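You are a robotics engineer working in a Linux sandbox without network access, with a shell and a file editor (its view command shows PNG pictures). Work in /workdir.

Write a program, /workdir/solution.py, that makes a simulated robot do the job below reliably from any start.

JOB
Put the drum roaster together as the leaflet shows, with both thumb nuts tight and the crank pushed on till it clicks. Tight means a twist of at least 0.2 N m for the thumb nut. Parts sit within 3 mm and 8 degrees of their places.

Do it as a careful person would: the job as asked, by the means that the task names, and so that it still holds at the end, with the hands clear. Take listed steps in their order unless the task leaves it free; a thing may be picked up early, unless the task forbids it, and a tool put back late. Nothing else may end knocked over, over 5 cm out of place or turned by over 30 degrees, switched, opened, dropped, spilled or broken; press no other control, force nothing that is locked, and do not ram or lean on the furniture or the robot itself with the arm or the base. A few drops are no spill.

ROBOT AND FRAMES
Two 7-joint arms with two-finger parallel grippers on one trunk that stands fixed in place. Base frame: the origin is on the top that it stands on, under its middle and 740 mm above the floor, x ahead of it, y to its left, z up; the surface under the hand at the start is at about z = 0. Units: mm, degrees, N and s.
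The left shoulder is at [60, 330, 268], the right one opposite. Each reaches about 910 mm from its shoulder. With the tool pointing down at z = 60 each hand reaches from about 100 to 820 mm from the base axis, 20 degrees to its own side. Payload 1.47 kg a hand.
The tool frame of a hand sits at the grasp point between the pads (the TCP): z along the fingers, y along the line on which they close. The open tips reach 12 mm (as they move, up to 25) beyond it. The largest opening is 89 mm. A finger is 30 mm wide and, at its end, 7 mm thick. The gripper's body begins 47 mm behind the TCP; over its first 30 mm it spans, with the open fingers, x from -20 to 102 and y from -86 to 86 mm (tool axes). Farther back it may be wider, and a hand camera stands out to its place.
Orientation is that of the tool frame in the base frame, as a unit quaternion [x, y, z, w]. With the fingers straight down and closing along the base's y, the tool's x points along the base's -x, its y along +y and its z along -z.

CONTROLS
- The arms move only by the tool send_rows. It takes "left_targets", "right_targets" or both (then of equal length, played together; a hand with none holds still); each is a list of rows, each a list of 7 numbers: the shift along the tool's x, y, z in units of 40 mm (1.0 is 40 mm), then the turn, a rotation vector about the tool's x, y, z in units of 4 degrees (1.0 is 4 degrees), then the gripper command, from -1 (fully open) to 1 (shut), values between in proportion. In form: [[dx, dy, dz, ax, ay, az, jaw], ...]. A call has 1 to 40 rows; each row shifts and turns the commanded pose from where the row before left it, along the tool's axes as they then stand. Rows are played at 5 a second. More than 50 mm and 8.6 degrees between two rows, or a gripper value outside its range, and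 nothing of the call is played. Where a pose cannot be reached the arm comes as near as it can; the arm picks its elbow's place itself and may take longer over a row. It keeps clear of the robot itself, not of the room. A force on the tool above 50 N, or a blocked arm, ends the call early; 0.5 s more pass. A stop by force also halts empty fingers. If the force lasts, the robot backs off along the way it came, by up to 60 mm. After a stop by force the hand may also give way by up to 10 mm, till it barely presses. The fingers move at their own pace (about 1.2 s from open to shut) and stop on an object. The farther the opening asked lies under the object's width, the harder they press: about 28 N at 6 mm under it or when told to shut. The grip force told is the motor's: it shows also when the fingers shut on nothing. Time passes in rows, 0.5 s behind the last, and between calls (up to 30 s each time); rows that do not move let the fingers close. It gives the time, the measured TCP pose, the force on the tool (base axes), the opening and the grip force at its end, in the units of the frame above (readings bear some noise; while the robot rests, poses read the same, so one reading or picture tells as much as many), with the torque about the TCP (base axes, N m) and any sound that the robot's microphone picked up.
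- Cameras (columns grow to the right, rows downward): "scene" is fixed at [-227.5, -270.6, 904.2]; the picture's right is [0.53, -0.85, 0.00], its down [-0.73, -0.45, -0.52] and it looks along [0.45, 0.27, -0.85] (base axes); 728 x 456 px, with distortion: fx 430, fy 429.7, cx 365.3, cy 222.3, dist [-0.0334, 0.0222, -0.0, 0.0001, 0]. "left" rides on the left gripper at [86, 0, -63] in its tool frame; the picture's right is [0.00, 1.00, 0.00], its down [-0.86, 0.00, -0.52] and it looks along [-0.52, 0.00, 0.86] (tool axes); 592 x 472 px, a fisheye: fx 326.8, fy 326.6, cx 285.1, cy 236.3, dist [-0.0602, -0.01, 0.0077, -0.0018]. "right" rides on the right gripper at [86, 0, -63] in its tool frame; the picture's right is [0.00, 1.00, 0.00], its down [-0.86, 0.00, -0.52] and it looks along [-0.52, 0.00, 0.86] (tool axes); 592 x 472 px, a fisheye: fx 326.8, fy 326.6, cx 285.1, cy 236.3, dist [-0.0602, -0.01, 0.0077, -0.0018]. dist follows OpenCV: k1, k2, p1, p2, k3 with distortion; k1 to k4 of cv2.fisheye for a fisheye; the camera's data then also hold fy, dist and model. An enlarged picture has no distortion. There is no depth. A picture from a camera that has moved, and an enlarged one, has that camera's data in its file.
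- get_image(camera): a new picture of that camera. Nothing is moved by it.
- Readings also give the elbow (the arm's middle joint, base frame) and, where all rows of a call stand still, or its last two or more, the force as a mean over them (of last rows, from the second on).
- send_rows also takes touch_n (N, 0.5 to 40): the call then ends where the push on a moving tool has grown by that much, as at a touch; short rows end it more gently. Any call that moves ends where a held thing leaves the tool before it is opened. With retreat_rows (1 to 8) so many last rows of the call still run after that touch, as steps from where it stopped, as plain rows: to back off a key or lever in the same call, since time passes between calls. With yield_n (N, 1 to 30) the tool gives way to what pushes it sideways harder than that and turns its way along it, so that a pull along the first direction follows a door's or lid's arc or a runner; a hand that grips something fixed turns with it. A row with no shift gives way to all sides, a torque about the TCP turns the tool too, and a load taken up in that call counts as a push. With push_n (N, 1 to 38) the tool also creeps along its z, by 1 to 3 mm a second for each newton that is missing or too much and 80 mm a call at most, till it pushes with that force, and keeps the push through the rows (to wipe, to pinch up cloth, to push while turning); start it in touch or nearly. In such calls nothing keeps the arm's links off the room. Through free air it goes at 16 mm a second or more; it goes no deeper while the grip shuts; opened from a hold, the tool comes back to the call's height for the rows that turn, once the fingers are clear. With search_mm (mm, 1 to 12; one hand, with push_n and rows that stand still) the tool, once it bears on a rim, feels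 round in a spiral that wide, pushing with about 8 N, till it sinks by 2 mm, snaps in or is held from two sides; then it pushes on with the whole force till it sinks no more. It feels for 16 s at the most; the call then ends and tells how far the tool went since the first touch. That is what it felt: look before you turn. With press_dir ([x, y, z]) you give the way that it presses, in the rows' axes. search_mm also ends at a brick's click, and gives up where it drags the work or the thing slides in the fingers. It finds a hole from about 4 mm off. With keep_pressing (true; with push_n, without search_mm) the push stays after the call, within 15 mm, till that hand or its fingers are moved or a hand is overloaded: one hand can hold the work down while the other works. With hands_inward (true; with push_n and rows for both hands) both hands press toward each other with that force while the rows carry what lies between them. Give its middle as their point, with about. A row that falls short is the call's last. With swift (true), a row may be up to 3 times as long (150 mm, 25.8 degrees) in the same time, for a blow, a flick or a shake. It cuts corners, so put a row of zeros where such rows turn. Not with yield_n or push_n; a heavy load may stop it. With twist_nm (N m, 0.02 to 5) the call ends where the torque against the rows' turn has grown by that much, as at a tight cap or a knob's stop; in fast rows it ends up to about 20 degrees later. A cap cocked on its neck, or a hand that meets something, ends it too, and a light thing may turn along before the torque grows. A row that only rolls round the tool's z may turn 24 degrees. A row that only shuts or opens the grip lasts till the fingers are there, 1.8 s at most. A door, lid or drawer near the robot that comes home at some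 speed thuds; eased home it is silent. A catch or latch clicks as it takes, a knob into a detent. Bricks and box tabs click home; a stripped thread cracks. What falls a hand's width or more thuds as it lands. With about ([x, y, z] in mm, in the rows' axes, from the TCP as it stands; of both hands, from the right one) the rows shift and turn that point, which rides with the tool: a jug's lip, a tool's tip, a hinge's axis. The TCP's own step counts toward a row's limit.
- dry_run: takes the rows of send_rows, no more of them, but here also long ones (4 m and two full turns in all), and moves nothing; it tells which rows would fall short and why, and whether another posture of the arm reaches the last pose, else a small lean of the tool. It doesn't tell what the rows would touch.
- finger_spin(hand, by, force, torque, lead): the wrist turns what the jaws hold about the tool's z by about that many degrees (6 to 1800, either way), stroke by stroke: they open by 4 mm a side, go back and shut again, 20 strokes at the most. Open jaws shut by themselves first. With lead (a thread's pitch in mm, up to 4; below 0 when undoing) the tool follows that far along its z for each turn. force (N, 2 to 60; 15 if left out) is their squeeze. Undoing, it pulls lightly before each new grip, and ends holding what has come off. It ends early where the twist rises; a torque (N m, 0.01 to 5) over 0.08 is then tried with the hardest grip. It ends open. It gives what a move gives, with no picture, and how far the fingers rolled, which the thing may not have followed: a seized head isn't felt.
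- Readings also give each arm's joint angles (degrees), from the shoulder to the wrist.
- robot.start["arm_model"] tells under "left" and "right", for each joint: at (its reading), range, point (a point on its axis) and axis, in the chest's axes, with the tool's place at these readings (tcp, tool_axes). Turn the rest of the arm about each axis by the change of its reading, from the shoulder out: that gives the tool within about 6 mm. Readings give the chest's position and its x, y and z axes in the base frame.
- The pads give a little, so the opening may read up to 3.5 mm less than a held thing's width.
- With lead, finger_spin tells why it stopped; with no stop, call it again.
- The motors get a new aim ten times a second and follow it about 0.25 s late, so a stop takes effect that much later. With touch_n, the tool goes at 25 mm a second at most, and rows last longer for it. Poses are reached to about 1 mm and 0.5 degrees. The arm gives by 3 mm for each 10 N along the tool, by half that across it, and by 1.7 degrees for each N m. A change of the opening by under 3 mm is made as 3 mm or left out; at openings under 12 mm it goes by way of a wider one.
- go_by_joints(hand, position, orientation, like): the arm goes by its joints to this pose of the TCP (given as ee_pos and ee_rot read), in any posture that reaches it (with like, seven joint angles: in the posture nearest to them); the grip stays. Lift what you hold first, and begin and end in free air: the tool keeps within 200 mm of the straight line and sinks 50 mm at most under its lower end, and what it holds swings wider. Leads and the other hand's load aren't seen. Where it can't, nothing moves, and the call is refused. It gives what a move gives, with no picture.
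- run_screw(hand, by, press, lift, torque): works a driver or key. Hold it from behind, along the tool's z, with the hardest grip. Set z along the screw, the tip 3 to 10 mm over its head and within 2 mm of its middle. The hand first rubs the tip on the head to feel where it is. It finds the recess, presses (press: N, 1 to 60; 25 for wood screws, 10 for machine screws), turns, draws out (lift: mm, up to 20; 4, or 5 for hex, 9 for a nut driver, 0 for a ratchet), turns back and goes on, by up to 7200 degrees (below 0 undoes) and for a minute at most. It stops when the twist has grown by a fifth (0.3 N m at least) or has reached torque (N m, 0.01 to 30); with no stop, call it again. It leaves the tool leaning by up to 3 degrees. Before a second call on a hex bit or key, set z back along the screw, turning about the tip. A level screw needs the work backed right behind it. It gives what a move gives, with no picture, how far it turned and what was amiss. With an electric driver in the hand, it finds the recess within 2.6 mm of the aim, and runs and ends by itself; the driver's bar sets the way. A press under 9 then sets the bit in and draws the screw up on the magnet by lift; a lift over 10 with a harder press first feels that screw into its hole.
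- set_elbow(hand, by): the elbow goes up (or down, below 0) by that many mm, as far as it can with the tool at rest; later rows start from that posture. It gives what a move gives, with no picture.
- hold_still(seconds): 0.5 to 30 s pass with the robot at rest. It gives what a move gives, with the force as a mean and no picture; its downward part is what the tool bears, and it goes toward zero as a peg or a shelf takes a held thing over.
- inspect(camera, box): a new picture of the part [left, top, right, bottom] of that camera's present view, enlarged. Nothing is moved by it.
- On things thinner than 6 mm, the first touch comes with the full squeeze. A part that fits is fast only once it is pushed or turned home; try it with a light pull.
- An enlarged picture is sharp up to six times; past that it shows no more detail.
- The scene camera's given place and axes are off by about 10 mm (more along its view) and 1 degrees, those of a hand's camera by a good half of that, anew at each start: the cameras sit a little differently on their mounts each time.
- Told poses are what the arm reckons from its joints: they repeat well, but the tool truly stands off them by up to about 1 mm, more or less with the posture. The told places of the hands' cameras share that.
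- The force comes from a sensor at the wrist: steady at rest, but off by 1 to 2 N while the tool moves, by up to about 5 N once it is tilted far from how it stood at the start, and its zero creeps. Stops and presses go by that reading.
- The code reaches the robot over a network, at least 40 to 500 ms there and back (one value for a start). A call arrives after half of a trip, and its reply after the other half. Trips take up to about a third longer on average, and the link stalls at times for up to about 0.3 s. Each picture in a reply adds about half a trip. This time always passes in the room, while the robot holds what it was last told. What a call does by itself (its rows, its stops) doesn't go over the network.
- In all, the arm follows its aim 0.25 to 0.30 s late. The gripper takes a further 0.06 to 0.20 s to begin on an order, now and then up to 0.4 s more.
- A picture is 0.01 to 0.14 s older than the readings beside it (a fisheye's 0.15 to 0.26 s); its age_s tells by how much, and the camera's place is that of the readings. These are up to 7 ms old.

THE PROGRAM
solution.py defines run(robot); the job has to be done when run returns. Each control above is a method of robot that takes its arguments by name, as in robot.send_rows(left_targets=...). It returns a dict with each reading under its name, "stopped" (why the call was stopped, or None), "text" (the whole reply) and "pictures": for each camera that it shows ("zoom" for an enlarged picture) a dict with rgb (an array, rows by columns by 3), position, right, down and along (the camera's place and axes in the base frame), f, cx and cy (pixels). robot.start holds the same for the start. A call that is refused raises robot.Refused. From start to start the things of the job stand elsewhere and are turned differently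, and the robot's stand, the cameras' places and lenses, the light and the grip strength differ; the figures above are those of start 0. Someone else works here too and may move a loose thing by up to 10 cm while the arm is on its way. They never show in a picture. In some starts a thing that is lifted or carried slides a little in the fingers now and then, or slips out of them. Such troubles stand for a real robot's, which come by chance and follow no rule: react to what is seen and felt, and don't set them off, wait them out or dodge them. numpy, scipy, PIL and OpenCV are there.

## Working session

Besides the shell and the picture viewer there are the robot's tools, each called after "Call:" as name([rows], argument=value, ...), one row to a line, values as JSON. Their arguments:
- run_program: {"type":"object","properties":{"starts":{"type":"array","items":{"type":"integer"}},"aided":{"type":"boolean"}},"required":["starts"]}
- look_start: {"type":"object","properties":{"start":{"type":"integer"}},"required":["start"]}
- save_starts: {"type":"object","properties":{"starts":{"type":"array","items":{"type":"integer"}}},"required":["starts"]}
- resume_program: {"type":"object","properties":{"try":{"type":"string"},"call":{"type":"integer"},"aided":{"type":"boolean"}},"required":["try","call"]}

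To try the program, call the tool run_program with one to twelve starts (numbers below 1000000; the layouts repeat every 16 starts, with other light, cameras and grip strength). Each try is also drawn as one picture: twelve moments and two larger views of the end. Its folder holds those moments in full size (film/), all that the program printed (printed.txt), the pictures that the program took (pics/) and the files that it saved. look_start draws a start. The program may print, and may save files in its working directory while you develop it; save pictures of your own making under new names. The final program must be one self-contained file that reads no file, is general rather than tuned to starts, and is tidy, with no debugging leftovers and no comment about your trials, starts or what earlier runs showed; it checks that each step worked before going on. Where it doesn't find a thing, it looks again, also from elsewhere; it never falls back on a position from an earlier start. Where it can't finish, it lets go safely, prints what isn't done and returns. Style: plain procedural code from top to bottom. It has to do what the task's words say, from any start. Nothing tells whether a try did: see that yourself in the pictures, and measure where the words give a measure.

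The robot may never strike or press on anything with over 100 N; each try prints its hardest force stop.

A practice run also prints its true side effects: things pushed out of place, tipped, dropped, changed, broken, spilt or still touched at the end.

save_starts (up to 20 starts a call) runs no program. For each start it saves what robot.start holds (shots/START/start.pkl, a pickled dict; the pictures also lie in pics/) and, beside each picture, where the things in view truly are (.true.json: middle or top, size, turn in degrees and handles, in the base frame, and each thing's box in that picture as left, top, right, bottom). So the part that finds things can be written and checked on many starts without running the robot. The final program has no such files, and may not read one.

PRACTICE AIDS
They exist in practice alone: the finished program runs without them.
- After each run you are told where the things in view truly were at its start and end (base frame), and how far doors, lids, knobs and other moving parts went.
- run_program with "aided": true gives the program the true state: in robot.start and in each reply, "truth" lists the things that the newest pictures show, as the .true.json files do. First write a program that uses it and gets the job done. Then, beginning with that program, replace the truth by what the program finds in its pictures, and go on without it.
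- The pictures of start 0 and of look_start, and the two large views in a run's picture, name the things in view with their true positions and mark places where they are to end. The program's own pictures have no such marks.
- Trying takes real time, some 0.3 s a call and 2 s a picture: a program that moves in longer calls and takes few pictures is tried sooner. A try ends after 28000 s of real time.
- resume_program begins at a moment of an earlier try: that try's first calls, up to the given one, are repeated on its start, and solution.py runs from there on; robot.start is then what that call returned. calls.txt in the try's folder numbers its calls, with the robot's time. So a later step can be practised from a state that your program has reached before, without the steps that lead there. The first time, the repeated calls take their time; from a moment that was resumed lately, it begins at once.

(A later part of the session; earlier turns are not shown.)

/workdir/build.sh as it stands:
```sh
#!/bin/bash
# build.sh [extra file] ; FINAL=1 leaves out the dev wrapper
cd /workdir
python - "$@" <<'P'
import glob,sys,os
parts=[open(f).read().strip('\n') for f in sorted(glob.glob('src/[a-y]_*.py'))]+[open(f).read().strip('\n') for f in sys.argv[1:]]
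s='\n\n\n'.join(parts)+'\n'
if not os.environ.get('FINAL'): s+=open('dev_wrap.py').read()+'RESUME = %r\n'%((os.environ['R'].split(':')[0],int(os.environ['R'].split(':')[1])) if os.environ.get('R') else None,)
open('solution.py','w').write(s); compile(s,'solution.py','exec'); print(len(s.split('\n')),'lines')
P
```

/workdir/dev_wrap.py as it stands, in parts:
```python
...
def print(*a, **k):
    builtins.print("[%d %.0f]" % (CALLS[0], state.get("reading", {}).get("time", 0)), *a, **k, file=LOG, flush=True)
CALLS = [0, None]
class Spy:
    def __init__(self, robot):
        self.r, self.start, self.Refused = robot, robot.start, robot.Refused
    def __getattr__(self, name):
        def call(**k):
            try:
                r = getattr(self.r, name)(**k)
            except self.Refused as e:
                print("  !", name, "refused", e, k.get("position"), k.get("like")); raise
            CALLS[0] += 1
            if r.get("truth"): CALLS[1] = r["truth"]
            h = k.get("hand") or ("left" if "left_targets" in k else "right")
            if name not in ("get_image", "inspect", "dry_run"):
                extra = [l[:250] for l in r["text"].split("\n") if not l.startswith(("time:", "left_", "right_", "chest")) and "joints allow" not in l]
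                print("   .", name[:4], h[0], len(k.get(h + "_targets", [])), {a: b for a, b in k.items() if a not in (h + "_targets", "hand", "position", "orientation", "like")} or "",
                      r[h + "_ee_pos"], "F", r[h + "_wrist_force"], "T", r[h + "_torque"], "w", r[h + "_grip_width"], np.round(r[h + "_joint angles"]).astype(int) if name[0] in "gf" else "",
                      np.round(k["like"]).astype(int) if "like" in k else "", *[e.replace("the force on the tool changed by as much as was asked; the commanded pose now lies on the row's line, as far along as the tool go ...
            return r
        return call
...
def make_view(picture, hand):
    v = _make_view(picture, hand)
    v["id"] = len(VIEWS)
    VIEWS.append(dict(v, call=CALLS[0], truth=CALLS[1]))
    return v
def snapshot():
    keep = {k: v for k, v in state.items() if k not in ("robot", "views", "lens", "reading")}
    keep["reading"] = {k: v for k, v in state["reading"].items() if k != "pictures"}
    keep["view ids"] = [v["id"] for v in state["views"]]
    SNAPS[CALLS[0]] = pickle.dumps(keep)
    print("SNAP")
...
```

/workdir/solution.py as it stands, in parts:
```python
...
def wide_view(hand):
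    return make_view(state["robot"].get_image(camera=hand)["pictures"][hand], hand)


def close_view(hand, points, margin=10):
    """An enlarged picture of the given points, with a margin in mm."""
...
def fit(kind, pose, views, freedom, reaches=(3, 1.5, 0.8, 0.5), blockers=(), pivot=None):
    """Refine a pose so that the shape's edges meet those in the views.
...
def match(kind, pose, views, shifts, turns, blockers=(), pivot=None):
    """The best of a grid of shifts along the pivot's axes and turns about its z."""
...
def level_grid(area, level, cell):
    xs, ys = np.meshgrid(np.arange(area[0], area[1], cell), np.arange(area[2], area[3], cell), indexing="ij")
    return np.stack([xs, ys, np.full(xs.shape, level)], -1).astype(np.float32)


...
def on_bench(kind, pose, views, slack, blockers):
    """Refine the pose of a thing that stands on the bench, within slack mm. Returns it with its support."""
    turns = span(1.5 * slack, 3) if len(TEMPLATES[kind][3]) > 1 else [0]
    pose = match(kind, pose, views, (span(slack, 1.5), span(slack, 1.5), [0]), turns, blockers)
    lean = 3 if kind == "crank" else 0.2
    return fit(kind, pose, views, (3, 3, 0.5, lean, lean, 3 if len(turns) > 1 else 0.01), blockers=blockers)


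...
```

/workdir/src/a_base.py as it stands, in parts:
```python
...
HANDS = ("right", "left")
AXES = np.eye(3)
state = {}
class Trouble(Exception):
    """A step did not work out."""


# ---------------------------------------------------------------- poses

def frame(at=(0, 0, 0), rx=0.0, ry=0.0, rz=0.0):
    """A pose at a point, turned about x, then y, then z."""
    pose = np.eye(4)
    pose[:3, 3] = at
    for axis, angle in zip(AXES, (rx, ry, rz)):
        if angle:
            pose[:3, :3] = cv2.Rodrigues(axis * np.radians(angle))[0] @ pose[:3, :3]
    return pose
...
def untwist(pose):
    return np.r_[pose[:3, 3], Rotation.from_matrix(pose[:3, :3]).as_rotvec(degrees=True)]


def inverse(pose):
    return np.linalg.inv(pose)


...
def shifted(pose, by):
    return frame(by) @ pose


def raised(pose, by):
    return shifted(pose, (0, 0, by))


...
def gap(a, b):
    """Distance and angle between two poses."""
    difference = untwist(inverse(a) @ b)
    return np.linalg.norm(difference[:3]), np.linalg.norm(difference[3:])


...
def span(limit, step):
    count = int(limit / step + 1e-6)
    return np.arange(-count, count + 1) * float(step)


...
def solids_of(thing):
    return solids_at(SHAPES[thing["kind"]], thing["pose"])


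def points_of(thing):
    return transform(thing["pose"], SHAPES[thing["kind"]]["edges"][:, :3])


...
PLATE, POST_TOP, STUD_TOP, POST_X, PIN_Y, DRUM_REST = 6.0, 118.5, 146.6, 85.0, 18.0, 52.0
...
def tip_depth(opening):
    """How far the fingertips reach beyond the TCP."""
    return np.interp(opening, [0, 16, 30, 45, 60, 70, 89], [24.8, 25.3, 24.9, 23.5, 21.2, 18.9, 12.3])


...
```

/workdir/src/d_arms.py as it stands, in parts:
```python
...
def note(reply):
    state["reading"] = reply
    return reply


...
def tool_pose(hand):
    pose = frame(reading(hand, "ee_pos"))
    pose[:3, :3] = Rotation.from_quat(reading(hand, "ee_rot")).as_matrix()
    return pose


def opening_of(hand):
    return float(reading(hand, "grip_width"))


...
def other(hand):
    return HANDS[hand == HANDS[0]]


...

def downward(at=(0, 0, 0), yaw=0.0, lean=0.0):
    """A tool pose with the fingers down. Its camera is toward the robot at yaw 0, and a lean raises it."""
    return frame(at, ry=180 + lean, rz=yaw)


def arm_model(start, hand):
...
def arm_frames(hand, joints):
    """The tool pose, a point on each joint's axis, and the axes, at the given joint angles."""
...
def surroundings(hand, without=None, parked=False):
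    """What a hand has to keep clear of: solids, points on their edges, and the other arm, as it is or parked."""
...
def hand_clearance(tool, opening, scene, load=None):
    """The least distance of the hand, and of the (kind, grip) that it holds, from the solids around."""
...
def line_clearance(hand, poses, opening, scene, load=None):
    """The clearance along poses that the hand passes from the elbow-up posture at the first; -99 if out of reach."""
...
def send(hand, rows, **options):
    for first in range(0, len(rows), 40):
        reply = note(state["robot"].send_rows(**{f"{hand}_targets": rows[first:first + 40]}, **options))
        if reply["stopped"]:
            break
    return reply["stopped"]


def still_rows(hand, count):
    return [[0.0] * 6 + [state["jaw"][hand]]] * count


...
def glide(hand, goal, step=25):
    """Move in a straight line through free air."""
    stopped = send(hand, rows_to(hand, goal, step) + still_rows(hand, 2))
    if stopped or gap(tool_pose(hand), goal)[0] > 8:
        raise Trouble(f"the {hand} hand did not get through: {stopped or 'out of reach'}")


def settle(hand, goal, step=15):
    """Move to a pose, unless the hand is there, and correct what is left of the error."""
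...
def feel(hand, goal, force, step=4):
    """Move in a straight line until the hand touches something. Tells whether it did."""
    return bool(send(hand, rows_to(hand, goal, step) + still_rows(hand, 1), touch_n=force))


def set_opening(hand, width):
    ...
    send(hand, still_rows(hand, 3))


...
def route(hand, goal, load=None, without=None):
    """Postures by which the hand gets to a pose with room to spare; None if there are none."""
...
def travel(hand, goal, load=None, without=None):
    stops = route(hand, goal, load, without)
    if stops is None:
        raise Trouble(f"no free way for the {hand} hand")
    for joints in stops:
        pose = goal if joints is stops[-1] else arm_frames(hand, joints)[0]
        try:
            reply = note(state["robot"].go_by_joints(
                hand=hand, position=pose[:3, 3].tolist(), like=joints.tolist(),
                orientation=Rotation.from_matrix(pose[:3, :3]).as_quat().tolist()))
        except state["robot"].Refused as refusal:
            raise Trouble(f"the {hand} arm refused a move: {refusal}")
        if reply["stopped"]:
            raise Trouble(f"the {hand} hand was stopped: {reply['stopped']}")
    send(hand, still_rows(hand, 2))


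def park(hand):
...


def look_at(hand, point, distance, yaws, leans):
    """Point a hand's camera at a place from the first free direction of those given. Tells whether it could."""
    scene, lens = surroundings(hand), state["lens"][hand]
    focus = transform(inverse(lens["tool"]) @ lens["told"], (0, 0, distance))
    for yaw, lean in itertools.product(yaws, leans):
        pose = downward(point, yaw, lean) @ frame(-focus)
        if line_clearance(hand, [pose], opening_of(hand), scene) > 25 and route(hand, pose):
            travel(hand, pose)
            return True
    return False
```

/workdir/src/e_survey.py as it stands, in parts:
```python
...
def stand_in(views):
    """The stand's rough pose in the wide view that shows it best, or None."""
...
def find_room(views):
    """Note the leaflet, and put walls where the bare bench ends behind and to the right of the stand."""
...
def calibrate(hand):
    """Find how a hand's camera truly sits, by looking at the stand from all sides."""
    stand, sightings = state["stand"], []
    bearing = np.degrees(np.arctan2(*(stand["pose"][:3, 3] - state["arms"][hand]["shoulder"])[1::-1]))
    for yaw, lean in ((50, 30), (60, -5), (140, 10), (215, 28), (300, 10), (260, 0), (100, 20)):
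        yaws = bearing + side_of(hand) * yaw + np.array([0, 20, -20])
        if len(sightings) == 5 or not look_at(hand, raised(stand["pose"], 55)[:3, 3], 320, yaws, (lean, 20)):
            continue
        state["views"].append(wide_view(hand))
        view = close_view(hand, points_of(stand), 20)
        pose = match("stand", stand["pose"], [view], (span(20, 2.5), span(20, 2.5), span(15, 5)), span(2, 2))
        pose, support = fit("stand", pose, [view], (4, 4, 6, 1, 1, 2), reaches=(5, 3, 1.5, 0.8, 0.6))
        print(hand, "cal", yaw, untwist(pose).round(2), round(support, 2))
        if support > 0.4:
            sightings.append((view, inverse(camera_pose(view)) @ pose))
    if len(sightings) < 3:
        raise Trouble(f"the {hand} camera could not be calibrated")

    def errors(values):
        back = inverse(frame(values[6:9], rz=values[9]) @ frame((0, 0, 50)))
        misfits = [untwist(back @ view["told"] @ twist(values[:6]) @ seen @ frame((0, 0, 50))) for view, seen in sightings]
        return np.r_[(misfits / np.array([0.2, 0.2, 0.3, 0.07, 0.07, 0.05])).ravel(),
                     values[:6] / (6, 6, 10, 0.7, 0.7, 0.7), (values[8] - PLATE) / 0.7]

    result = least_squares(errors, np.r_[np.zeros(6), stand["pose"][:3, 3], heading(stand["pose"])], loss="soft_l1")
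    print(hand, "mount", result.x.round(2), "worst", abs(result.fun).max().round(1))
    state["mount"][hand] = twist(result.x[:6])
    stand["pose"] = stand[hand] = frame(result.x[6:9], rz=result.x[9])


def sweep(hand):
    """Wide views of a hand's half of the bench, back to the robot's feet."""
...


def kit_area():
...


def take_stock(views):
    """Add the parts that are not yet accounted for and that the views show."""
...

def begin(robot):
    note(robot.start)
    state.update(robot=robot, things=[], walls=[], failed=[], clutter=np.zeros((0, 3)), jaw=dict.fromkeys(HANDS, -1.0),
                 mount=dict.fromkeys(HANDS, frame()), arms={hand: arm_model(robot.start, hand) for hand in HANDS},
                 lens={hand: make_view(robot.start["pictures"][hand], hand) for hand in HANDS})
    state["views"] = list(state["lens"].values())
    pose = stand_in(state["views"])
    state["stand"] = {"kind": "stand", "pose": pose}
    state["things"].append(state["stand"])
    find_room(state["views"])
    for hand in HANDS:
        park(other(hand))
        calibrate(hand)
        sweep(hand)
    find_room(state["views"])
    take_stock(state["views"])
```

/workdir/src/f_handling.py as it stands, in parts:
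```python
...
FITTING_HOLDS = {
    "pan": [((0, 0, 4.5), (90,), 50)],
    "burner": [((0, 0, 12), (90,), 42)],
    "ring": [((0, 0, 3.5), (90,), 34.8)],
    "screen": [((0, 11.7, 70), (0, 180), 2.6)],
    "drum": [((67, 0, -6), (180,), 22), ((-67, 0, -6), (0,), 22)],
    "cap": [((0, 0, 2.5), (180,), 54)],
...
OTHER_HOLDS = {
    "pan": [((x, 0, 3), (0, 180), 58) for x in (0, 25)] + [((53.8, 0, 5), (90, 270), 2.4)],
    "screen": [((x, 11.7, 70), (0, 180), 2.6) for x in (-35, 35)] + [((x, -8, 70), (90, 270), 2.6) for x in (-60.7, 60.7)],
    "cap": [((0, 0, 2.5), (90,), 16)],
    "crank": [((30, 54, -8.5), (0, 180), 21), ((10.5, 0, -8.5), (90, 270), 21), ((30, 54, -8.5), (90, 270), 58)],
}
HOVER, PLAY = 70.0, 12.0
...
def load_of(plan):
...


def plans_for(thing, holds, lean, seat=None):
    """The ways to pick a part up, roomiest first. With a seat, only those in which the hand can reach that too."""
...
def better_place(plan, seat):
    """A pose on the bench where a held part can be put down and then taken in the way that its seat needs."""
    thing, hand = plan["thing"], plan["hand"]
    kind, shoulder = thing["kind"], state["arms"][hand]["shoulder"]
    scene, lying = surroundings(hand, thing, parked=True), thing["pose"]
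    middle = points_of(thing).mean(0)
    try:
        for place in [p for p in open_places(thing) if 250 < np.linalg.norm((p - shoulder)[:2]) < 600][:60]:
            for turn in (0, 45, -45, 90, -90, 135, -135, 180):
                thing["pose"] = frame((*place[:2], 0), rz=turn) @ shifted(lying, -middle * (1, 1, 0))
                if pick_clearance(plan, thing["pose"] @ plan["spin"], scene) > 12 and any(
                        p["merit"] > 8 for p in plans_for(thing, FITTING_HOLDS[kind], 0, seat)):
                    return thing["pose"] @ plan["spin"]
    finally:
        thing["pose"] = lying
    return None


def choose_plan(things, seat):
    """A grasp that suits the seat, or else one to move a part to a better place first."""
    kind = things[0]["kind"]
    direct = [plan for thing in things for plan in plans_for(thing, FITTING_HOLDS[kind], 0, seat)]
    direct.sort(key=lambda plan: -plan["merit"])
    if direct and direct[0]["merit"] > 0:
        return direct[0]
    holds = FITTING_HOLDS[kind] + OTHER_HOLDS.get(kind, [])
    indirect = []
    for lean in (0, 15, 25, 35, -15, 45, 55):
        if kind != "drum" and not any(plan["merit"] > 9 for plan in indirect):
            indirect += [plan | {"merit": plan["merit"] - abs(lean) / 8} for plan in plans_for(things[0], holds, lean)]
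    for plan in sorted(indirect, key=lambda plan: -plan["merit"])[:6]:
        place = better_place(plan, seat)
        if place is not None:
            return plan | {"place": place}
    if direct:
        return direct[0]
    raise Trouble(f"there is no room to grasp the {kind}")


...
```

```bash
cd /workdir && grep -h -B1 'grip screen' runs/010_start*/log.txt | grep -o 'w [0-9.]*' | tr '\n' ' '; python - <<'E'
p='src/d_arms.py'; s=open(p).read()
s=s.replace('''    state["reading"] = reply
    return reply''','''    state["reading"] = reply
    state["sounds"] = state.get("sounds", "") + str(reply.get("heard", ""))
    return reply''')
s=s.replace('''        if line_clearance(hand, [pose], opening_of(hand), scene) > 25 and route(hand, pose):
            travel(hand, pose)
            return True''','''        if line_clearance(hand, [pose], opening_of(hand), scene) > 25 and attempt(travel, hand, pose):
            return True''')
s=s.replace('''        pose = goal if joints is stops[-1] else arm_frames(hand, joints)[0]
''','''        pose = goal if joints is stops[-1] else arm_frames(hand, joints)[0]
        if max(gap(tool_pose(hand), pose)) < 1.5:
            continue
''')
open(p,'w').write(s)

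p='src/a_base.py'; s=open(p).read()
s=s.replace('''    """A step did not work out."""
''','''    """A step did not work out."""


def attempt(action, *arguments):
    """Carry out an action and tell whether it worked."""
    try:
        action(*arguments)
    except (Trouble, state["robot"].Refused) as trouble:
        print(f"Trouble: {trouble}.")
        return False
    return True
''')
open(p,'w').write(s)

p='src/d_arms.py'; s=open(p).read()
a=s.index('        try:\n            reply = note(state["robot"].go_by_joints('); b=s.index('        if reply["stopped"]:\n            raise Trouble(f"the {hand} hand was stopped: {reply')
s=s[:a]+'''        reply = note(state["robot"].go_by_joints(hand=hand, position=pose[:3, 3].tolist(), like=joints.tolist(),
                                                 orientation=Rotation.from_matrix(pose[:3, :3]).as_quat().tolist()))
'''+s[b:]
open(p,'w').write(s)

p='src/e_survey.py'; s=open(p).read()
a=s.index('def begin(')
s=s[:a]+'''def loose(kind):
    return [thing for thing in state["things"] if thing["kind"] == kind and not thing.get("seated")]


def forget(thing):
    state["things"] = [known for known in state["things"] if known is not thing]
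    state["last seen"][thing["kind"]] = thing["pose"][:2, 3]


def search_for(kind):
    """Look for a missing part: from two sides where it was last seen, then all over the bench."""
    count, views = len(loose(kind)), []
    last = state["last seen"].get(kind, state["stand"]["pose"][:2, 3])
    spots = level_grid(np.add(kit_area(), (190, 0, 130, 0)), 0, 260).reshape(-1, 3)
    for spot in [np.r_[last, 0]] + sorted(spots, key=lambda spot: np.linalg.norm(spot[:2] - last)):
        hand = min(HANDS, key=lambda h: abs(np.linalg.norm((spot - state["arms"][h]["shoulder"])[:2]) - 380))
        attempt(park, other(hand))
        for yaw in (120, 240):
            yaws = bearing_of(hand, spot) + yaw + np.array([0, 30, -30, 60, -60])
            if look_at(hand, spot, 360, yaws, (20, 0)):
                views.append(wide_view(hand))
        take_stock(views)
        if len(loose(kind)) > count:
            return
    raise Trouble(f"the {kind} is nowhere to be seen")


def begin(robot):
    note(robot.start)
    state.update(robot=robot, things=[], walls=[], failed=[], clutter=np.zeros((0, 3)), jaw=dict.fromkeys(HANDS, -1.0),
                 mount=dict.fromkeys(HANDS, frame()), arms={hand: arm_model(robot.start, hand) for hand in HANDS},
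                 lens={hand: make_view(robot.start["pictures"][hand], hand) for hand in HANDS}, plan=None)
    state["views"], state["last seen"] = list(state["lens"].values()), {}
    pose = stand_in(state["views"])
    state["stand"] = {"kind": "stand", "pose": pose}
    state["things"].append(state["stand"])
    find_room(state["views"])
    for hand in HANDS:
        park(other(hand))
        calibrate(hand)
        sweep(hand)
    find_room(state["views"])
    take_stock(state["views"])
'''
s=s.replace('''    bearing = np.degrees(np.arctan2(*(stand["pose"][:3, 3] - state["arms"][hand]["shoulder"])[1::-1]))
''','''    bearing = bearing_of(hand, stand["pose"][:3, 3])
''')
open(p,'w').write(s)

p='src/d_arms.py'; s=open(p).read()
s=s.replace('''def downward(''','''def bearing_of(hand, point):
    return np.degrees(np.arctan2(*(point - state["arms"][hand]["shoulder"])[1::-1]))


def downward(''')
open(p,'w').write(s)

p='src/f_handling.py'; s=open(p).read()
s=s.replace('[((67, 0, -6), (180,), 22), ((-67, 0, -6), (0,), 22)]','[((69, 0, -5.5), (180,), 22), ((-69, 0, -5.5), (0,), 22)]')
a=s.index('def choose_plan(')
s=s[:a]+'''def any_plans(thing, enough):
    """Ways to pick a part up in any hold, with the hand leaning no more than it must."""
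    holds, plans = FITTING_HOLDS[thing["kind"]] + OTHER_HOLDS.get(thing["kind"], []), []
    for lean in (0, 15, 25, 35, -15, 45, 55):
        if not any(plan["merit"] > enough for plan in plans):
            plans += [plan | {"merit": plan["merit"] - abs(lean) / 8} for plan in plans_for(thing, holds, lean)]
    return sorted(plans, key=lambda plan: -plan["merit"])


def moving_plan(thing, seat):
    """A way to move a part to a better place, or None."""
    for plan in any_plans(thing, 9)[:6]:
        place = better_place(plan, seat)
        if place is not None:
            return plan | {"place": place}
    return None


def choose_plan(things, seat):
    """A grasp that suits the seat, or else one to move a part to a better place first."""
    kind = things[0]["kind"]
    direct = [plan for thing in things for plan in plans_for(thing, FITTING_HOLDS[kind], 0, seat)]
    direct.sort(key=lambda plan: -plan["merit"])
    if kind != "drum" and not (direct and direct[0]["merit"] > 0):
        for thing in things:
            plan = moving_plan(thing, seat)
            if plan:
                return plan
    if not direct:
        raise Trouble(f"there is no room to grasp the {kind}")
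    return direct[0]


# ---------------------------------------------------------------- picking up and putting down

def blockers_for(thing):
    return [solid for o in state["things"] if o is not thing and gap(o["pose"], thing["pose"])[0] < 350
            for solid in solids_of(o)]


def sight(hand, thing, slack):
    """Measure closely where a part stands on the bench, within slack mm of where it was."""
    view = close_view(hand, points_of(thing), slack + 6)
    pose, support = on_bench(thing["kind"], thing["pose"], [view], slack, blockers_for(thing))
    print("  sight", thing["kind"], untwist(inverse(thing["pose"]) @ pose).round(2), round(support, 2))
    if support < 0.42:
        raise Trouble(f"the {thing['kind']} is not where it was")
    thing["pose"] = pose


def pick_up(plan):
    hand, thing, width = plan["hand"], plan["thing"], plan["width"]
    kind = thing["kind"]
    thing["pose"], state["plan"] = thing["pose"] @ plan["spin"], plan

    def tool(back):
        return thing["pose"] @ inverse(plan["grip"]) @ frame((0, 0, -back))

    plan["aim"] = tool(0)
    park(other(hand))
    set_opening(hand, width + PLAY)
    travel(hand, tool(HOVER))
    for back, slack in ((25, 9), (0, 3)):
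        sight(hand, thing, slack)
        if feel(hand, tool(back), 6, 5):
            raise Trouble(f"the fingers met something on the way to the {kind}")
    if kind == "drum":
        glide(hand, tool(0) @ frame((-2.5, 0, 0)), 2)
    set_opening(hand, 0)
    if not max(width - 3.5, 0.5) < opening_of(hand) < width + 2:
        raise Trouble(f"the {kind} was not grasped properly")
    start = tool_pose(hand)
    plan["grip"] = shifted(plan["grip"], (inverse(start) @ thing["pose"] - plan["grip"])[:3, 3] * (1, 0, 1))
    plan.update(held=True, origin=thing["pose"], first_grip=plan["grip"])
    glide(hand, raised(start, 8), 4)
    glide(hand, start @ frame((0, 0, -HOVER)), 15)
    check_grip(plan)


def holding(plan):
    return plan.get("held") and opening_of(plan["hand"]) > plan["width"] / 4


def measure_grip(plan, view=None):
    """Measure how the part sits in the hand, where it may have slid. Tells whether it was seen there."""
    hand, thing = plan["hand"], plan["thing"]
    kind, tool = thing["kind"], tool_pose(hand)
    thing["pose"] = tool @ plan["grip"]
    views, blockers = [view or close_view(hand, points_of(thing), 16)], blockers_for(thing)
    pads = tool @ frame((0, 0, tip_depth(plan["width"]) - 6), rx=90)
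    pose, support = fit(kind, thing["pose"], views, (0.7, 0.5, 0.5, 0.5, 1, 1.5), (2, 1.2, 0.8, 0.5), blockers, pads)
    slid = match(kind, thing["pose"], views, (span(12, 1.5), span(12, 1.5), [0]), span(24, 3), blockers, pads)
    slid, slid_support = fit(kind, slid, views, (2, 2, 0.5, 0.5, 1, 3), (2, 1.2, 0.8, 0.5), blockers, pads)
    print("  grip", kind, untwist(inverse(pads) @ pose @ inverse(thing["pose"]) @ pads).round(2), round(support, 2), untwist(inverse(pads) @ slid @ inverse(thing["pose"]) @ pads).round(1), round(slid_support, 2))
    if slid_support > support + 0.08:
        pose, support = slid, slid_support
    if support > 0.35:
        thing["pose"], plan["grip"] = pose, inverse(tool) @ pose
    return support > 0.35


def check_grip(plan, view=None):
    kind = plan["thing"]["kind"]
    if not holding(plan) or not measure_grip(plan, view):
        raise Trouble(f"the {kind} has slipped")
    distance, angle = gap(inverse(plan["grip"]), inverse(plan["first_grip"]))
    if distance > 12 or angle > 12:
        raise Trouble(f"the {kind} has slid too far in the fingers")


def let_go(plan, back):
    hand, thing = plan["hand"], plan["thing"]
    thing["pose"], plan["held"] = tool_pose(hand) @ plan["grip"], False
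    set_opening(hand, opening_of(hand) + 5)
    glide(hand, tool_pose(hand) @ frame((0, 0, -back)), 15)


def put_down(plan, place):
    hand = plan["hand"]
    travel(hand, place @ inverse(plan["grip"]) @ frame((0, 0, -HOVER)), load_of(plan), plan["thing"])
    measure_grip(plan)
    tool = place @ inverse(plan["grip"])
    feel(hand, raised(tool, 5), 6, 5)
    feel(hand, raised(tool, -8), 3, 1)
    if not holding(plan):
        raise Trouble(f"the {plan['thing']['kind']} has slipped")
    let_go(plan, HOVER)
    sight(hand, plan["thing"], 6)
    state["plan"] = None


def back_off(hand):
    """Open the fingers a little and draw the hand back till it is clear of everything."""
    set_opening(hand, opening_of(hand) + 5)
    for _ in range(4):
        if tool_pose(hand)[2, 3] < 130 or hand_clearance(tool_pose(hand), opening_of(hand), surroundings(hand)) < 15:
            glide(hand, tool_pose(hand) @ frame((0, 0, -40)), 15)


def recover():
    """After trouble: put down what is still in the hand, or else look where the part is now."""
    plan = state["plan"]
    if plan is None:
        return
    hand, thing = plan["hand"], plan["thing"]
    state["failed"].append((hand, plan["aim"]))
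    send(hand, still_rows(hand, 5))
    if holding(plan) and attempt(put_down, plan, plan.get("place", plan["origin"])):
        return
    if holding(plan):
        feel(hand, raised(tool_pose(hand), -tool_pose(hand)[2, 3]), 4, 4)
    if plan.get("held"):
        thing["pose"] = tool_pose(hand) @ plan["grip"]
    state["plan"] = None
    forget(thing)
    attempt(back_off, hand)
    attempt(search_for, thing["kind"])
'''
open(p,'w').write(s)
E
cat > src/g_job.py <<'E'
# ---------------------------------------------------------------- the assembly

AXIS = POST_TOP + 0.5
STEPS = [  # the part, its seat on the stand, how far from that it starts to engage, and from how high it comes
    ("pan", frame(), 7, 150),
    ("burner", frame((0, 0, 3)), 7, 140),
    ("ring", frame((0, 0, 36)), 10, 115),
    ("screen", frame((0, 43.3, 0)), 16, 90),
    ("drum", frame((0, 0, AXIS)), 16, 90),
    ("cap", frame((-POST_X, 0, POST_TOP), rz=180), 28.5, 70),
    ("cap", frame((POST_X, 0, POST_TOP)), 28.5, 70),
    ("nut", frame((-POST_X, PIN_Y, POST_TOP + 14), rz=-90), 14.5, 60),
    ("nut", frame((POST_X, PIN_Y, POST_TOP + 14), rz=90), 14.5, 60),
    ("crank", frame((101, 0, AXIS)), 18, 50),
]


def seat_tool(plan, seat, offset):
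    return state["stand"]["pose"] @ frame(offset) @ seat @ inverse(plan["grip"])


def offset_from(plan, seat):
    return (inverse(state["stand"]["pose"]) @ tool_pose(plan["hand"]) @ plan["grip"] - seat)[:3, 3]


def along_stand(hand, offset):
    return shifted(tool_pose(hand), state["stand"]["pose"][:3, :3] @ offset)


def line_up(plan, seat, offset):
    """Bring the held part to an offset from its seat, and measure it and the stand in one picture."""
    hand, thing, stand = plan["hand"], plan["thing"], state["stand"]
    if gap(tool_pose(hand), seat_tool(plan, seat, offset))[0] > 3:
        glide(hand, seat_tool(plan, seat, offset), 15)
    thing["pose"] = tool_pose(hand) @ plan["grip"]
    view = close_view(hand, np.r_[points_of(thing), points_of(thing | {"pose": stand["pose"] @ seat})], 25)
    check_grip(plan, view)
    pose, support = fit("stand", stand[hand], [view], (0.7, 0.7, 0.5, 0.01, 0.01, 0.1), (2, 1.2, 0.8, 0.5),
                        blockers_for(stand), stand[hand] @ frame(seat[:3, 3]))
    print("  stand", untwist(inverse(stand[hand]) @ pose).round(2), round(support, 2))
    stand["pose"] = pose if support > 0.3 else stand[hand]


def slide_in(plan, seat, entry, way=AXES[2], stop=0.0, gently=False):
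    """Feel the held part onto its seat against the given way, till it is at most stop mm short of it."""
    hand = plan["hand"]

    def short():
        return offset_from(plan, seat) @ way - stop

    for _ in range(3):
        line_up(plan, seat, way * (entry + 14))
        settle(hand, seat_tool(plan, seat, way * (entry + 3)))
        for force, step in ((3, 1), (3, 1)) if gently else ((6, 2), (12, 1), (12, 1), (12, 1), (12, 1)):
            before = short()
            feel(hand, along_stand(hand, -way * (before + 4)), force, step)
            print("  felt", offset_from(plan, seat))
            if not gently and short() > max(2, before - 1.5):
                press = tool_pose(hand)[:3, :3].T @ state["stand"]["pose"][:3, :3] @ -way
                send(hand, still_rows(hand, 3), push_n=10, search_mm=3, press_dir=press.tolist())
                print("  searched", offset_from(plan, seat))
            if short() < 2:
                measure_grip(plan)
                break
        print("  seated", offset_from(plan, seat))
        if short() < 2.5 and holding(plan):
            return
        glide(hand, along_stand(hand, way * (entry + 14 - stop - short())), 4)
    raise Trouble(f"the {plan['thing']['kind']} does not go onto its seat")


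def lay_drum(plan, seat, entry):
    """The hubs go down between the posts till the fingertips, which reach just under the axis, meet a post."""
    under_axis = tip_depth(plan["width"]) - inverse(plan["grip"])[2, 3]
    slide_in(plan, seat, entry, stop=max(0, under_axis), gently=True)


def screw_on(plan, seat, entry):
    hand = plan["hand"]
    slide_in(plan, seat, entry, stop=6.5)
    plan["held"] = False
    for _ in range(6):
        stopped = note(state["robot"].finger_spin(hand=hand, by=1800, lead=1.0, torque=0.24))["stopped"]
        print("  spun", offset_from(plan, seat))
        if stopped and "torque" not in stopped:
            raise Trouble(f"the nut could not be run down: {stopped}")
        if stopped and offset_from(plan, seat)[2] < 3:
            note(state["robot"].finger_spin(hand=hand, by=90, lead=1.0, torque=0.4))
            return
    raise Trouble("the nut does not come tight")


def push_on(plan, seat, entry):
    hand, state["sounds"] = plan["hand"], ""
    slide_in(plan, seat, entry, AXES[0], stop=2.5)
    for force in (22, 32, 40, 40):
        if not clicked():
            feel(hand, along_stand(hand, (-15, 0, 0)), force, 0.7)
            print("  pushed", offset_from(plan, seat))
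    if not clicked():
        glide(hand, along_stand(hand, (entry + 18, 0, 0)), 3)
        raise Trouble("the crank does not click")


def clicked():
    return "snap" in state["sounds"] or "click" in state["sounds"]


def inspect_seat(hand, thing, seat):
    """Check that a part that was let go sits in its place."""
    kind, thing["pose"] = thing["kind"], state["stand"]["pose"] @ seat
    blockers = blockers_for(thing)
    if kind == "crank":
        view = wide_view(hand)
        thing["pose"] = match(kind, thing["pose"], [view], ([0, 1], [0], [-1]), span(180, 3), blockers, thing["pose"] @ frame(ry=90))
    else:
        view = close_view(hand, points_of(thing))
    pose, support = fit(kind, thing["pose"], [view], (1.5, 1.5, 1.5, 2, 2, 2), blockers=blockers)
    print("  inspect", kind, untwist(inverse(thing["pose"]) @ pose).round(2), round(support, 2))
    distance, angle = gap(thing["pose"], pose)
    if support < 0.4 or distance > 3.5 or angle > 6:
        raise Trouble(f"the {kind} does not sit in its place")


def fit_part(kind, seat, entry, height):
    if not loose(kind):
        search_for(kind)
    for _ in range(4):
        plan = choose_plan(loose(kind), state["stand"]["pose"] @ seat)
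        print(kind, plan["hand"], plan["width"], round(plan["merit"]), "place" in plan)
        pick_up(plan)
        if "place" not in plan:
            break
        put_down(plan, plan["place"])
    else:
        raise Trouble(f"the {kind} cannot be taken in the way that its seat needs")
    hand = plan["hand"]
    state["stand"]["pose"] = state["stand"][hand]
    above = ((entry + 14) * (kind == "crank"), 0, height)
    travel(hand, seat_tool(plan, seat, above), load_of(plan), plan["thing"])
    line_up(plan, seat, above)
    {"drum": lay_drum, "nut": screw_on, "crank": push_on}.get(kind, slide_in)(plan, seat, entry)
    let_go(plan, height)
    inspect_seat(hand, plan["thing"], seat)
    plan["thing"]["seated"], state["plan"] = True, None


def free_hemmed_in():
    """Move the small parts that the screen and the drum, once they are on the stand, would put out of reach."""
    seats = {kind: state["stand"]["pose"] @ seat for kind, seat, _, _ in STEPS}
    for thing in loose("cap") + loose("nut") + loose("crank"):
        present = state["things"]
        state["things"] = [o | {"pose": seats[o["kind"]]} if o["kind"] in ("screen", "drum") else o for o in present]
        later = max([plan["merit"] for plan in any_plans(thing, 0)], default=-99)
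        state["things"] = present
        plan = moving_plan(thing, seats[thing["kind"]]) if later <= 0 else None
        print("later", thing["kind"], round(later), plan and round(plan["merit"]))
        if plan and plan["merit"] > later + 2:
            pick_up(plan)
            put_down(plan, plan["place"])


def persist(action, *arguments, tries=6):
    """Carry out an action, and after trouble recover and try again. Tells whether it worked in the end."""
    for _ in range(tries):
        snapshot()
        if attempt(action, *arguments):
            return True
        snapshot()
        recover()
    return False


def run(robot):
    begin(robot)
    recover()
    remaining = STEPS[sum(bool(t.get("seated")) for t in state["things"]):]
    while remaining:
        if remaining[0][0] == "screen":
            persist(free_hemmed_in, tries=3)
        if not persist(fit_part, *remaining[0]):
            print("Not done:", ", ".join(step[0] for step in remaining))
            break
        remaining = remaining[1:]
    for hand in HANDS:
        attempt(park, hand)
E
python - <<'E'
p='/workdir/dev_wrap.py'; s=open(p).read()
s=s.replace('''            if r.get("truth"): CALLS[1] = r["truth"]
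''','''            if r.get("truth"):
                CALLS[1] = r["truth"]
                watch(r["truth"])
''')
s=s.replace('''class Spy:''','''KNOWN = []
def watch(truth):
    plan = state.get("plan")
    for t in truth:
        c = np.array(t["centre"])
        if plan and plan.get("held") and t["name"].endswith(plan["thing"]["kind"]) and c[2] > t["size"][2] / 2 + 5 - 50 * (plan["thing"]["kind"] == "drum"):
            continue
        if not any(n == t["name"] and np.linalg.norm(c - p) < 2.5 and abs(t["tilt"] - k) < 4 for n, p, k in KNOWN):
            if sum(n == t["name"] for n, p, k in KNOWN) >= 1 + (t["name"].split()[-1] in ("cap", "nut", "leaflet")):
                print("TRUTH", t["name"], t["centre"], t["yaw"], t["tilt"])
            KNOWN.append((t["name"], c, t["tilt"]))
class Spy:''')
open(p,'w').write(s)
E
./build.sh; python -m pyflakes solution.py 2>/dev/null | head
```

```text
w 2.7 w 2.7 w 2.7 w 2.7 w 2.7 w 2.8 w 2.8 w 2.8 1585 lines
```

```bash
cd /workdir && python - <<'E'
p='src/f_handling.py'; s=open(p).read()
s=s.replace('''    scene, lying = surroundings(hand, thing, parked=True), thing["pose"]
    middle = points_of(thing).mean(0)
    try:
''','''    scene, lying, present = surroundings(hand, thing, parked=True), thing["pose"], state["things"]
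    middle = points_of(thing).mean(0)
    state["things"] = present + [{"kind": k, "pose": seat_of(k)} for k in ("screen", "drum") if loose(k)]
    try:
''').replace('''        thing["pose"] = lying
''','''        thing["pose"], state["things"] = lying, present
''')
open(p,'w').write(s)
p='src/g_job.py'; s=open(p).read()
s=s.replace('''    seats = {kind: state["stand"]["pose"] @ seat for kind, seat, _, _ in STEPS}
''','').replace('seats[o["kind"]]','seat_of(o["kind"])').replace('seats[thing["kind"]]','seat_of(thing["kind"])')
s=s.replace('''def seat_tool(''','''def seat_of(kind):
    return state["stand"]["pose"] @ next(step[1] for step in STEPS if step[0] == kind)


def seat_tool(''')
open(p,'w').write(s)
E
./build.sh
```

```text
1589 lines
```

Call:
run_program(starts=[16,21,28,25], aided=true)

```text
start 16: the program ran to its end; ended at 1183 s after 720 calls; force stops 0; side effects: none; picture: runs/014_start16/film.png
truly, at the start (base frame, mm): chaff pan middle [160.0, 42.0, 9.0], turned 153.0 degrees; spirit burner middle [248.0, 265.0, 21.0], turned 89.0 degrees; flame ring middle [62.0, -173.0, 9.0], turned 135.0 degrees; wind screen middle [265.0, 147.0, 48.0], turned 87.0 degrees; roasting drum middle [322.0, -201.0, 52.0], turned -96.0 degrees; bearing cap middle [476.0, 43.0, 7.0], turned 68.0 degrees; bearing cap middle [214.0, 364.0, 7.0], turned 22.0 degrees; thumb nut middle [461.0, 375.0, 7.0], turned -46.0 degrees; thumb nut middle [113.0, 129.0, 7.0], turned 17.0 degrees; roaster crank middle [352.0, -153.0, 11.0], turned 27.0 degrees; leaflet middle [620.0, -22.0, 133.0], turned -96.0 degrees; drum rest middle [313.0, -200.0, 6.0], turned -96.0 degrees; mill crank middle [427.0, 476.0, 15.0], turned -6.0 degrees; wooden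 crank grip middle [306.0, 489.0, 19.0], turned -96.0 degrees
truly, at the end (base frame, mm): chaff pan middle [350.0, -3.0, 15.0], turned -96.0 degrees; spirit burner middle [349.0, -3.0, 30.0], turned -108.0 degrees; flame ring middle [350.0, -3.0, 51.0], turned 80.0 degrees; wind screen middle [393.0, -7.0, 54.0], turned -96.0 degrees; roasting drum middle [349.0, -11.0, 125.0], turned 174.0 degrees; bearing cap middle [358.0, 82.0, 132.0], turned 84.0 degrees; bearing cap middle [341.0, -88.0, 132.0], turned -96.0 degrees; thumb nut middle [461.0, 375.0, 7.0], turned -46.0 degrees; thumb nut middle [113.0, 129.0, 7.0], turned 17.0 degrees; roaster crank middle [352.0, -153.0, 11.0], turned 27.0 degrees; grounds drawer middle [341.0, 581.0, 22.0], turned -96.0 degrees; burr spindle middle [486.0, 576.0, 67.0], turned -96.0 degrees; wooden crank grip middle [306.0, 489.0, 19.0], turned -96.0 degrees; drilled block middle [486.0, 576.0, 10.0], turned -96.0 degrees; mill crank middle [427.0, 476.0, 15.0], turned -6.0 degrees

start 21: the program ran to its end; ended at 1809 s after 847 calls; force stops 0; side effects: none; picture: runs/014_start21/film.png
truly, at the start (base frame, mm): chaff pan middle [173.0, -83.0, 9.0], turned 29.0 degrees; spirit burner middle [170.0, 154.0, 21.0], turned 176.0 degrees; flame ring middle [201.0, -321.0, 9.0], turned -164.0 degrees; wind screen middle [246.0, 323.0, 48.0], turned 163.0 degrees; roasting drum middle [320.0, -212.0, 52.0], turned -90.0 degrees; bearing cap middle [332.0, 166.0, 7.0], turned -176.0 degrees; bearing cap middle [428.0, 44.0, 7.0], turned -17.0 degrees; thumb nut middle [192.0, 68.0, 7.0], turned 127.0 degrees; thumb nut middle [55.0, 153.0, 7.0], turned 55.0 degrees; roaster crank middle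 [405.0, -327.0, 11.0], turned -21.0 degrees; leaflet middle [571.0, -81.0, 133.0], turned -90.0 degrees
truly, at the end (base frame, mm): chaff pan middle [326.0, -12.0, 15.0], turned -89.0 degrees; spirit burner middle [326.0, -12.0, 30.0], turned 46.0 degrees; flame ring middle [326.0, -12.0, 51.0], turned -115.0 degrees; wind screen middle [370.0, -12.0, 54.0], turned -89.0 degrees; roasting drum middle [325.0, -20.0, 125.0], turned -180.0 degrees; bearing cap middle [326.0, -97.0, 132.0], turned 91.0 degrees; bearing cap middle [325.0, 74.0, 132.0], turned -90.0 degrees; thumb nut middle [343.0, 73.0, 146.0], turned 43.0 degrees; thumb nut middle [344.0, -97.0, 146.0], turned -110.0 degrees; roaster crank middle [325.0, -142.0, 98.0], turned -180.0 degrees; burr spindle middle [396.0, 579.0, 67.0], turned -90.0 degrees; grounds drawer middle [252.0, 568.0, 22.0], turned -90.0 degrees; drilled block middle [396.0, 579.0, 10.0], turned -90.0 degrees; wooden crank grip middle [227.0, 473.0, 19.0], turned -90.0 degrees; mill crank middle [349.0, 473.0, 15.0], turned 0.0 degrees; leaflet middle [594.0, 740.0, 133.0], turned -90.0 degrees

start 28: the program ran to its end; ended at 1659 s after 743 calls; force stops 0; side effects: none; picture: runs/014_start28/film.png
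truly, at the start (base frame, mm): chaff pan middle [223.0, 122.0, 9.0], turned 20.0 degrees; spirit burner middle [389.0, 130.0, 21.0], turned -115.0 degrees; flame ring middle [224.0, 38.0, 9.0], turned 85.0 degrees; wind screen middle [535.0, 266.0, 48.0], turned -126.0 degrees; roasting drum middle [397.0, -231.0, 52.0], turned -92.0 degrees; bearing cap middle [490.0, 24.0, 7.0], turned -83.0 degrees; bearing cap middle [450.0, 115.0, 7.0], turned 19.0 degrees; thumb nut middle [354.0, 219.0, 7.0], turned -14.0 degrees; thumb nut middle [227.0, 272.0, 7.0], turned -175.0 degrees; roaster crank middle [471.0, -333.0, 11.0], turned 178.0 degrees; drum rest middle [388.0, -231.0, 6.0], turned -92.0 degrees; mill crank middle [401.0, 436.0, 15.0], turned 0.0 degrees; wooden crank grip middle [279.0, 437.0, 19.0], turned -90.0 degrees; leaflet middle [643.0, -51.0, 133.0], turned -90.0 degrees
truly, at the end (base frame, mm): chaff pan middle [370.0, -49.0, 15.0], turned 89.0 degrees; spirit burner middle [370.0, -48.0, 30.0], turned 34.0 degrees; wind screen middle [414.0, -50.0, 54.0], turned -90.0 degrees; roasting drum middle [369.0, -57.0, 125.0], turned -1.0 degrees; bearing cap middle [369.0, -134.0, 132.0], turned 89.0 degrees; thumb nut middle [388.0, 36.0, 146.0], turned -6.0 degrees; thumb nut middle [387.0, -134.0, 146.0], turned 20.0 degrees; roaster crank middle [367.0, -179.0, 98.0], turned 179.0 degrees; burr spindle middle [450.0, 541.0, 67.0], turned -90.0 degrees; grounds drawer middle [306.0, 532.0, 22.0], turned -90.0 degrees; drilled block middle [450.0, 541.0, 10.0], turned -90.0 degrees; wooden crank grip middle [279.0, 437.0, 19.0], turned -90.0 degrees; mill crank middle [401.0, 436.0, 15.0], turned 0.0 degrees

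start 25: the program ran to its end; ended at 1018 s after 396 calls; force stops 0; side effects: none; picture: runs/014_start25/film.png
truly, at the start (base frame, mm): chaff pan middle [133.0, -79.0, 9.0], turned 80.0 degrees; spirit burner middle [438.0, 118.0, 21.0], turned 177.0 degrees; flame ring middle [216.0, 104.0, 9.0], turned 110.0 degrees; wind screen middle [41.0, 158.0, 48.0], turned 138.0 degrees; roasting drum middle [343.0, -313.0, 52.0], turned -103.0 degrees; bearing cap middle [278.0, 112.0, 7.0], turned -148.0 degrees; bearing cap middle [270.0, 193.0, 7.0], turned 105.0 degrees; thumb nut middle [417.0, -128.0, 7.0], turned 177.0 degrees; thumb nut middle [138.0, 29.0, 7.0], turned 0.0 degrees; roaster crank middle [280.0, -460.0, 11.0], turned 23.0 degrees; drum rest middle [335.0, -311.0, 6.0], turned -103.0 degrees; leaflet middle [602.0, -109.0, 133.0], turned -96.0 degrees
truly, at the end (base frame, mm): chaff pan middle [330.0, -82.0, 15.0], turned -96.0 degrees; spirit burner middle [330.0, -82.0, 30.0], turned -39.0 degrees; flame ring middle [330.0, -81.0, 51.0], turned -105.0 degrees; wind screen middle [373.0, -86.0, 54.0], turned -96.0 degrees; roasting drum middle [328.0, -90.0, 125.0], turned -6.0 degrees; bearing cap middle [338.0, 3.0, 132.0], turned -96.0 degrees; bearing cap middle [321.0, -166.0, 132.0], turned -96.0 degrees; thumb nut middle [356.0, 1.0, 146.0], turned -102.0 degrees; thumb nut middle [339.0, -168.0, 146.0], turned 110.0 degrees; roaster crank middle [312.0, -211.0, 98.0], turned 174.0 degrees; burr spindle middle [463.0, 498.0, 67.0], turned -96.0 degrees; grounds drawer middle [319.0, 502.0, 22.0], turned -96.0 degrees; drilled block middle [463.0, 498.0, 10.0], turned -96.0 degrees; wooden crank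 grip middle [283.0, 410.0, 19.0], turned -96.0 degrees; ring burr middle [328.0, 803.0, 13.0], turned -96.0 degrees; mill crank middle [405.0, 398.0, 15.0], turned -6.0 degrees
```

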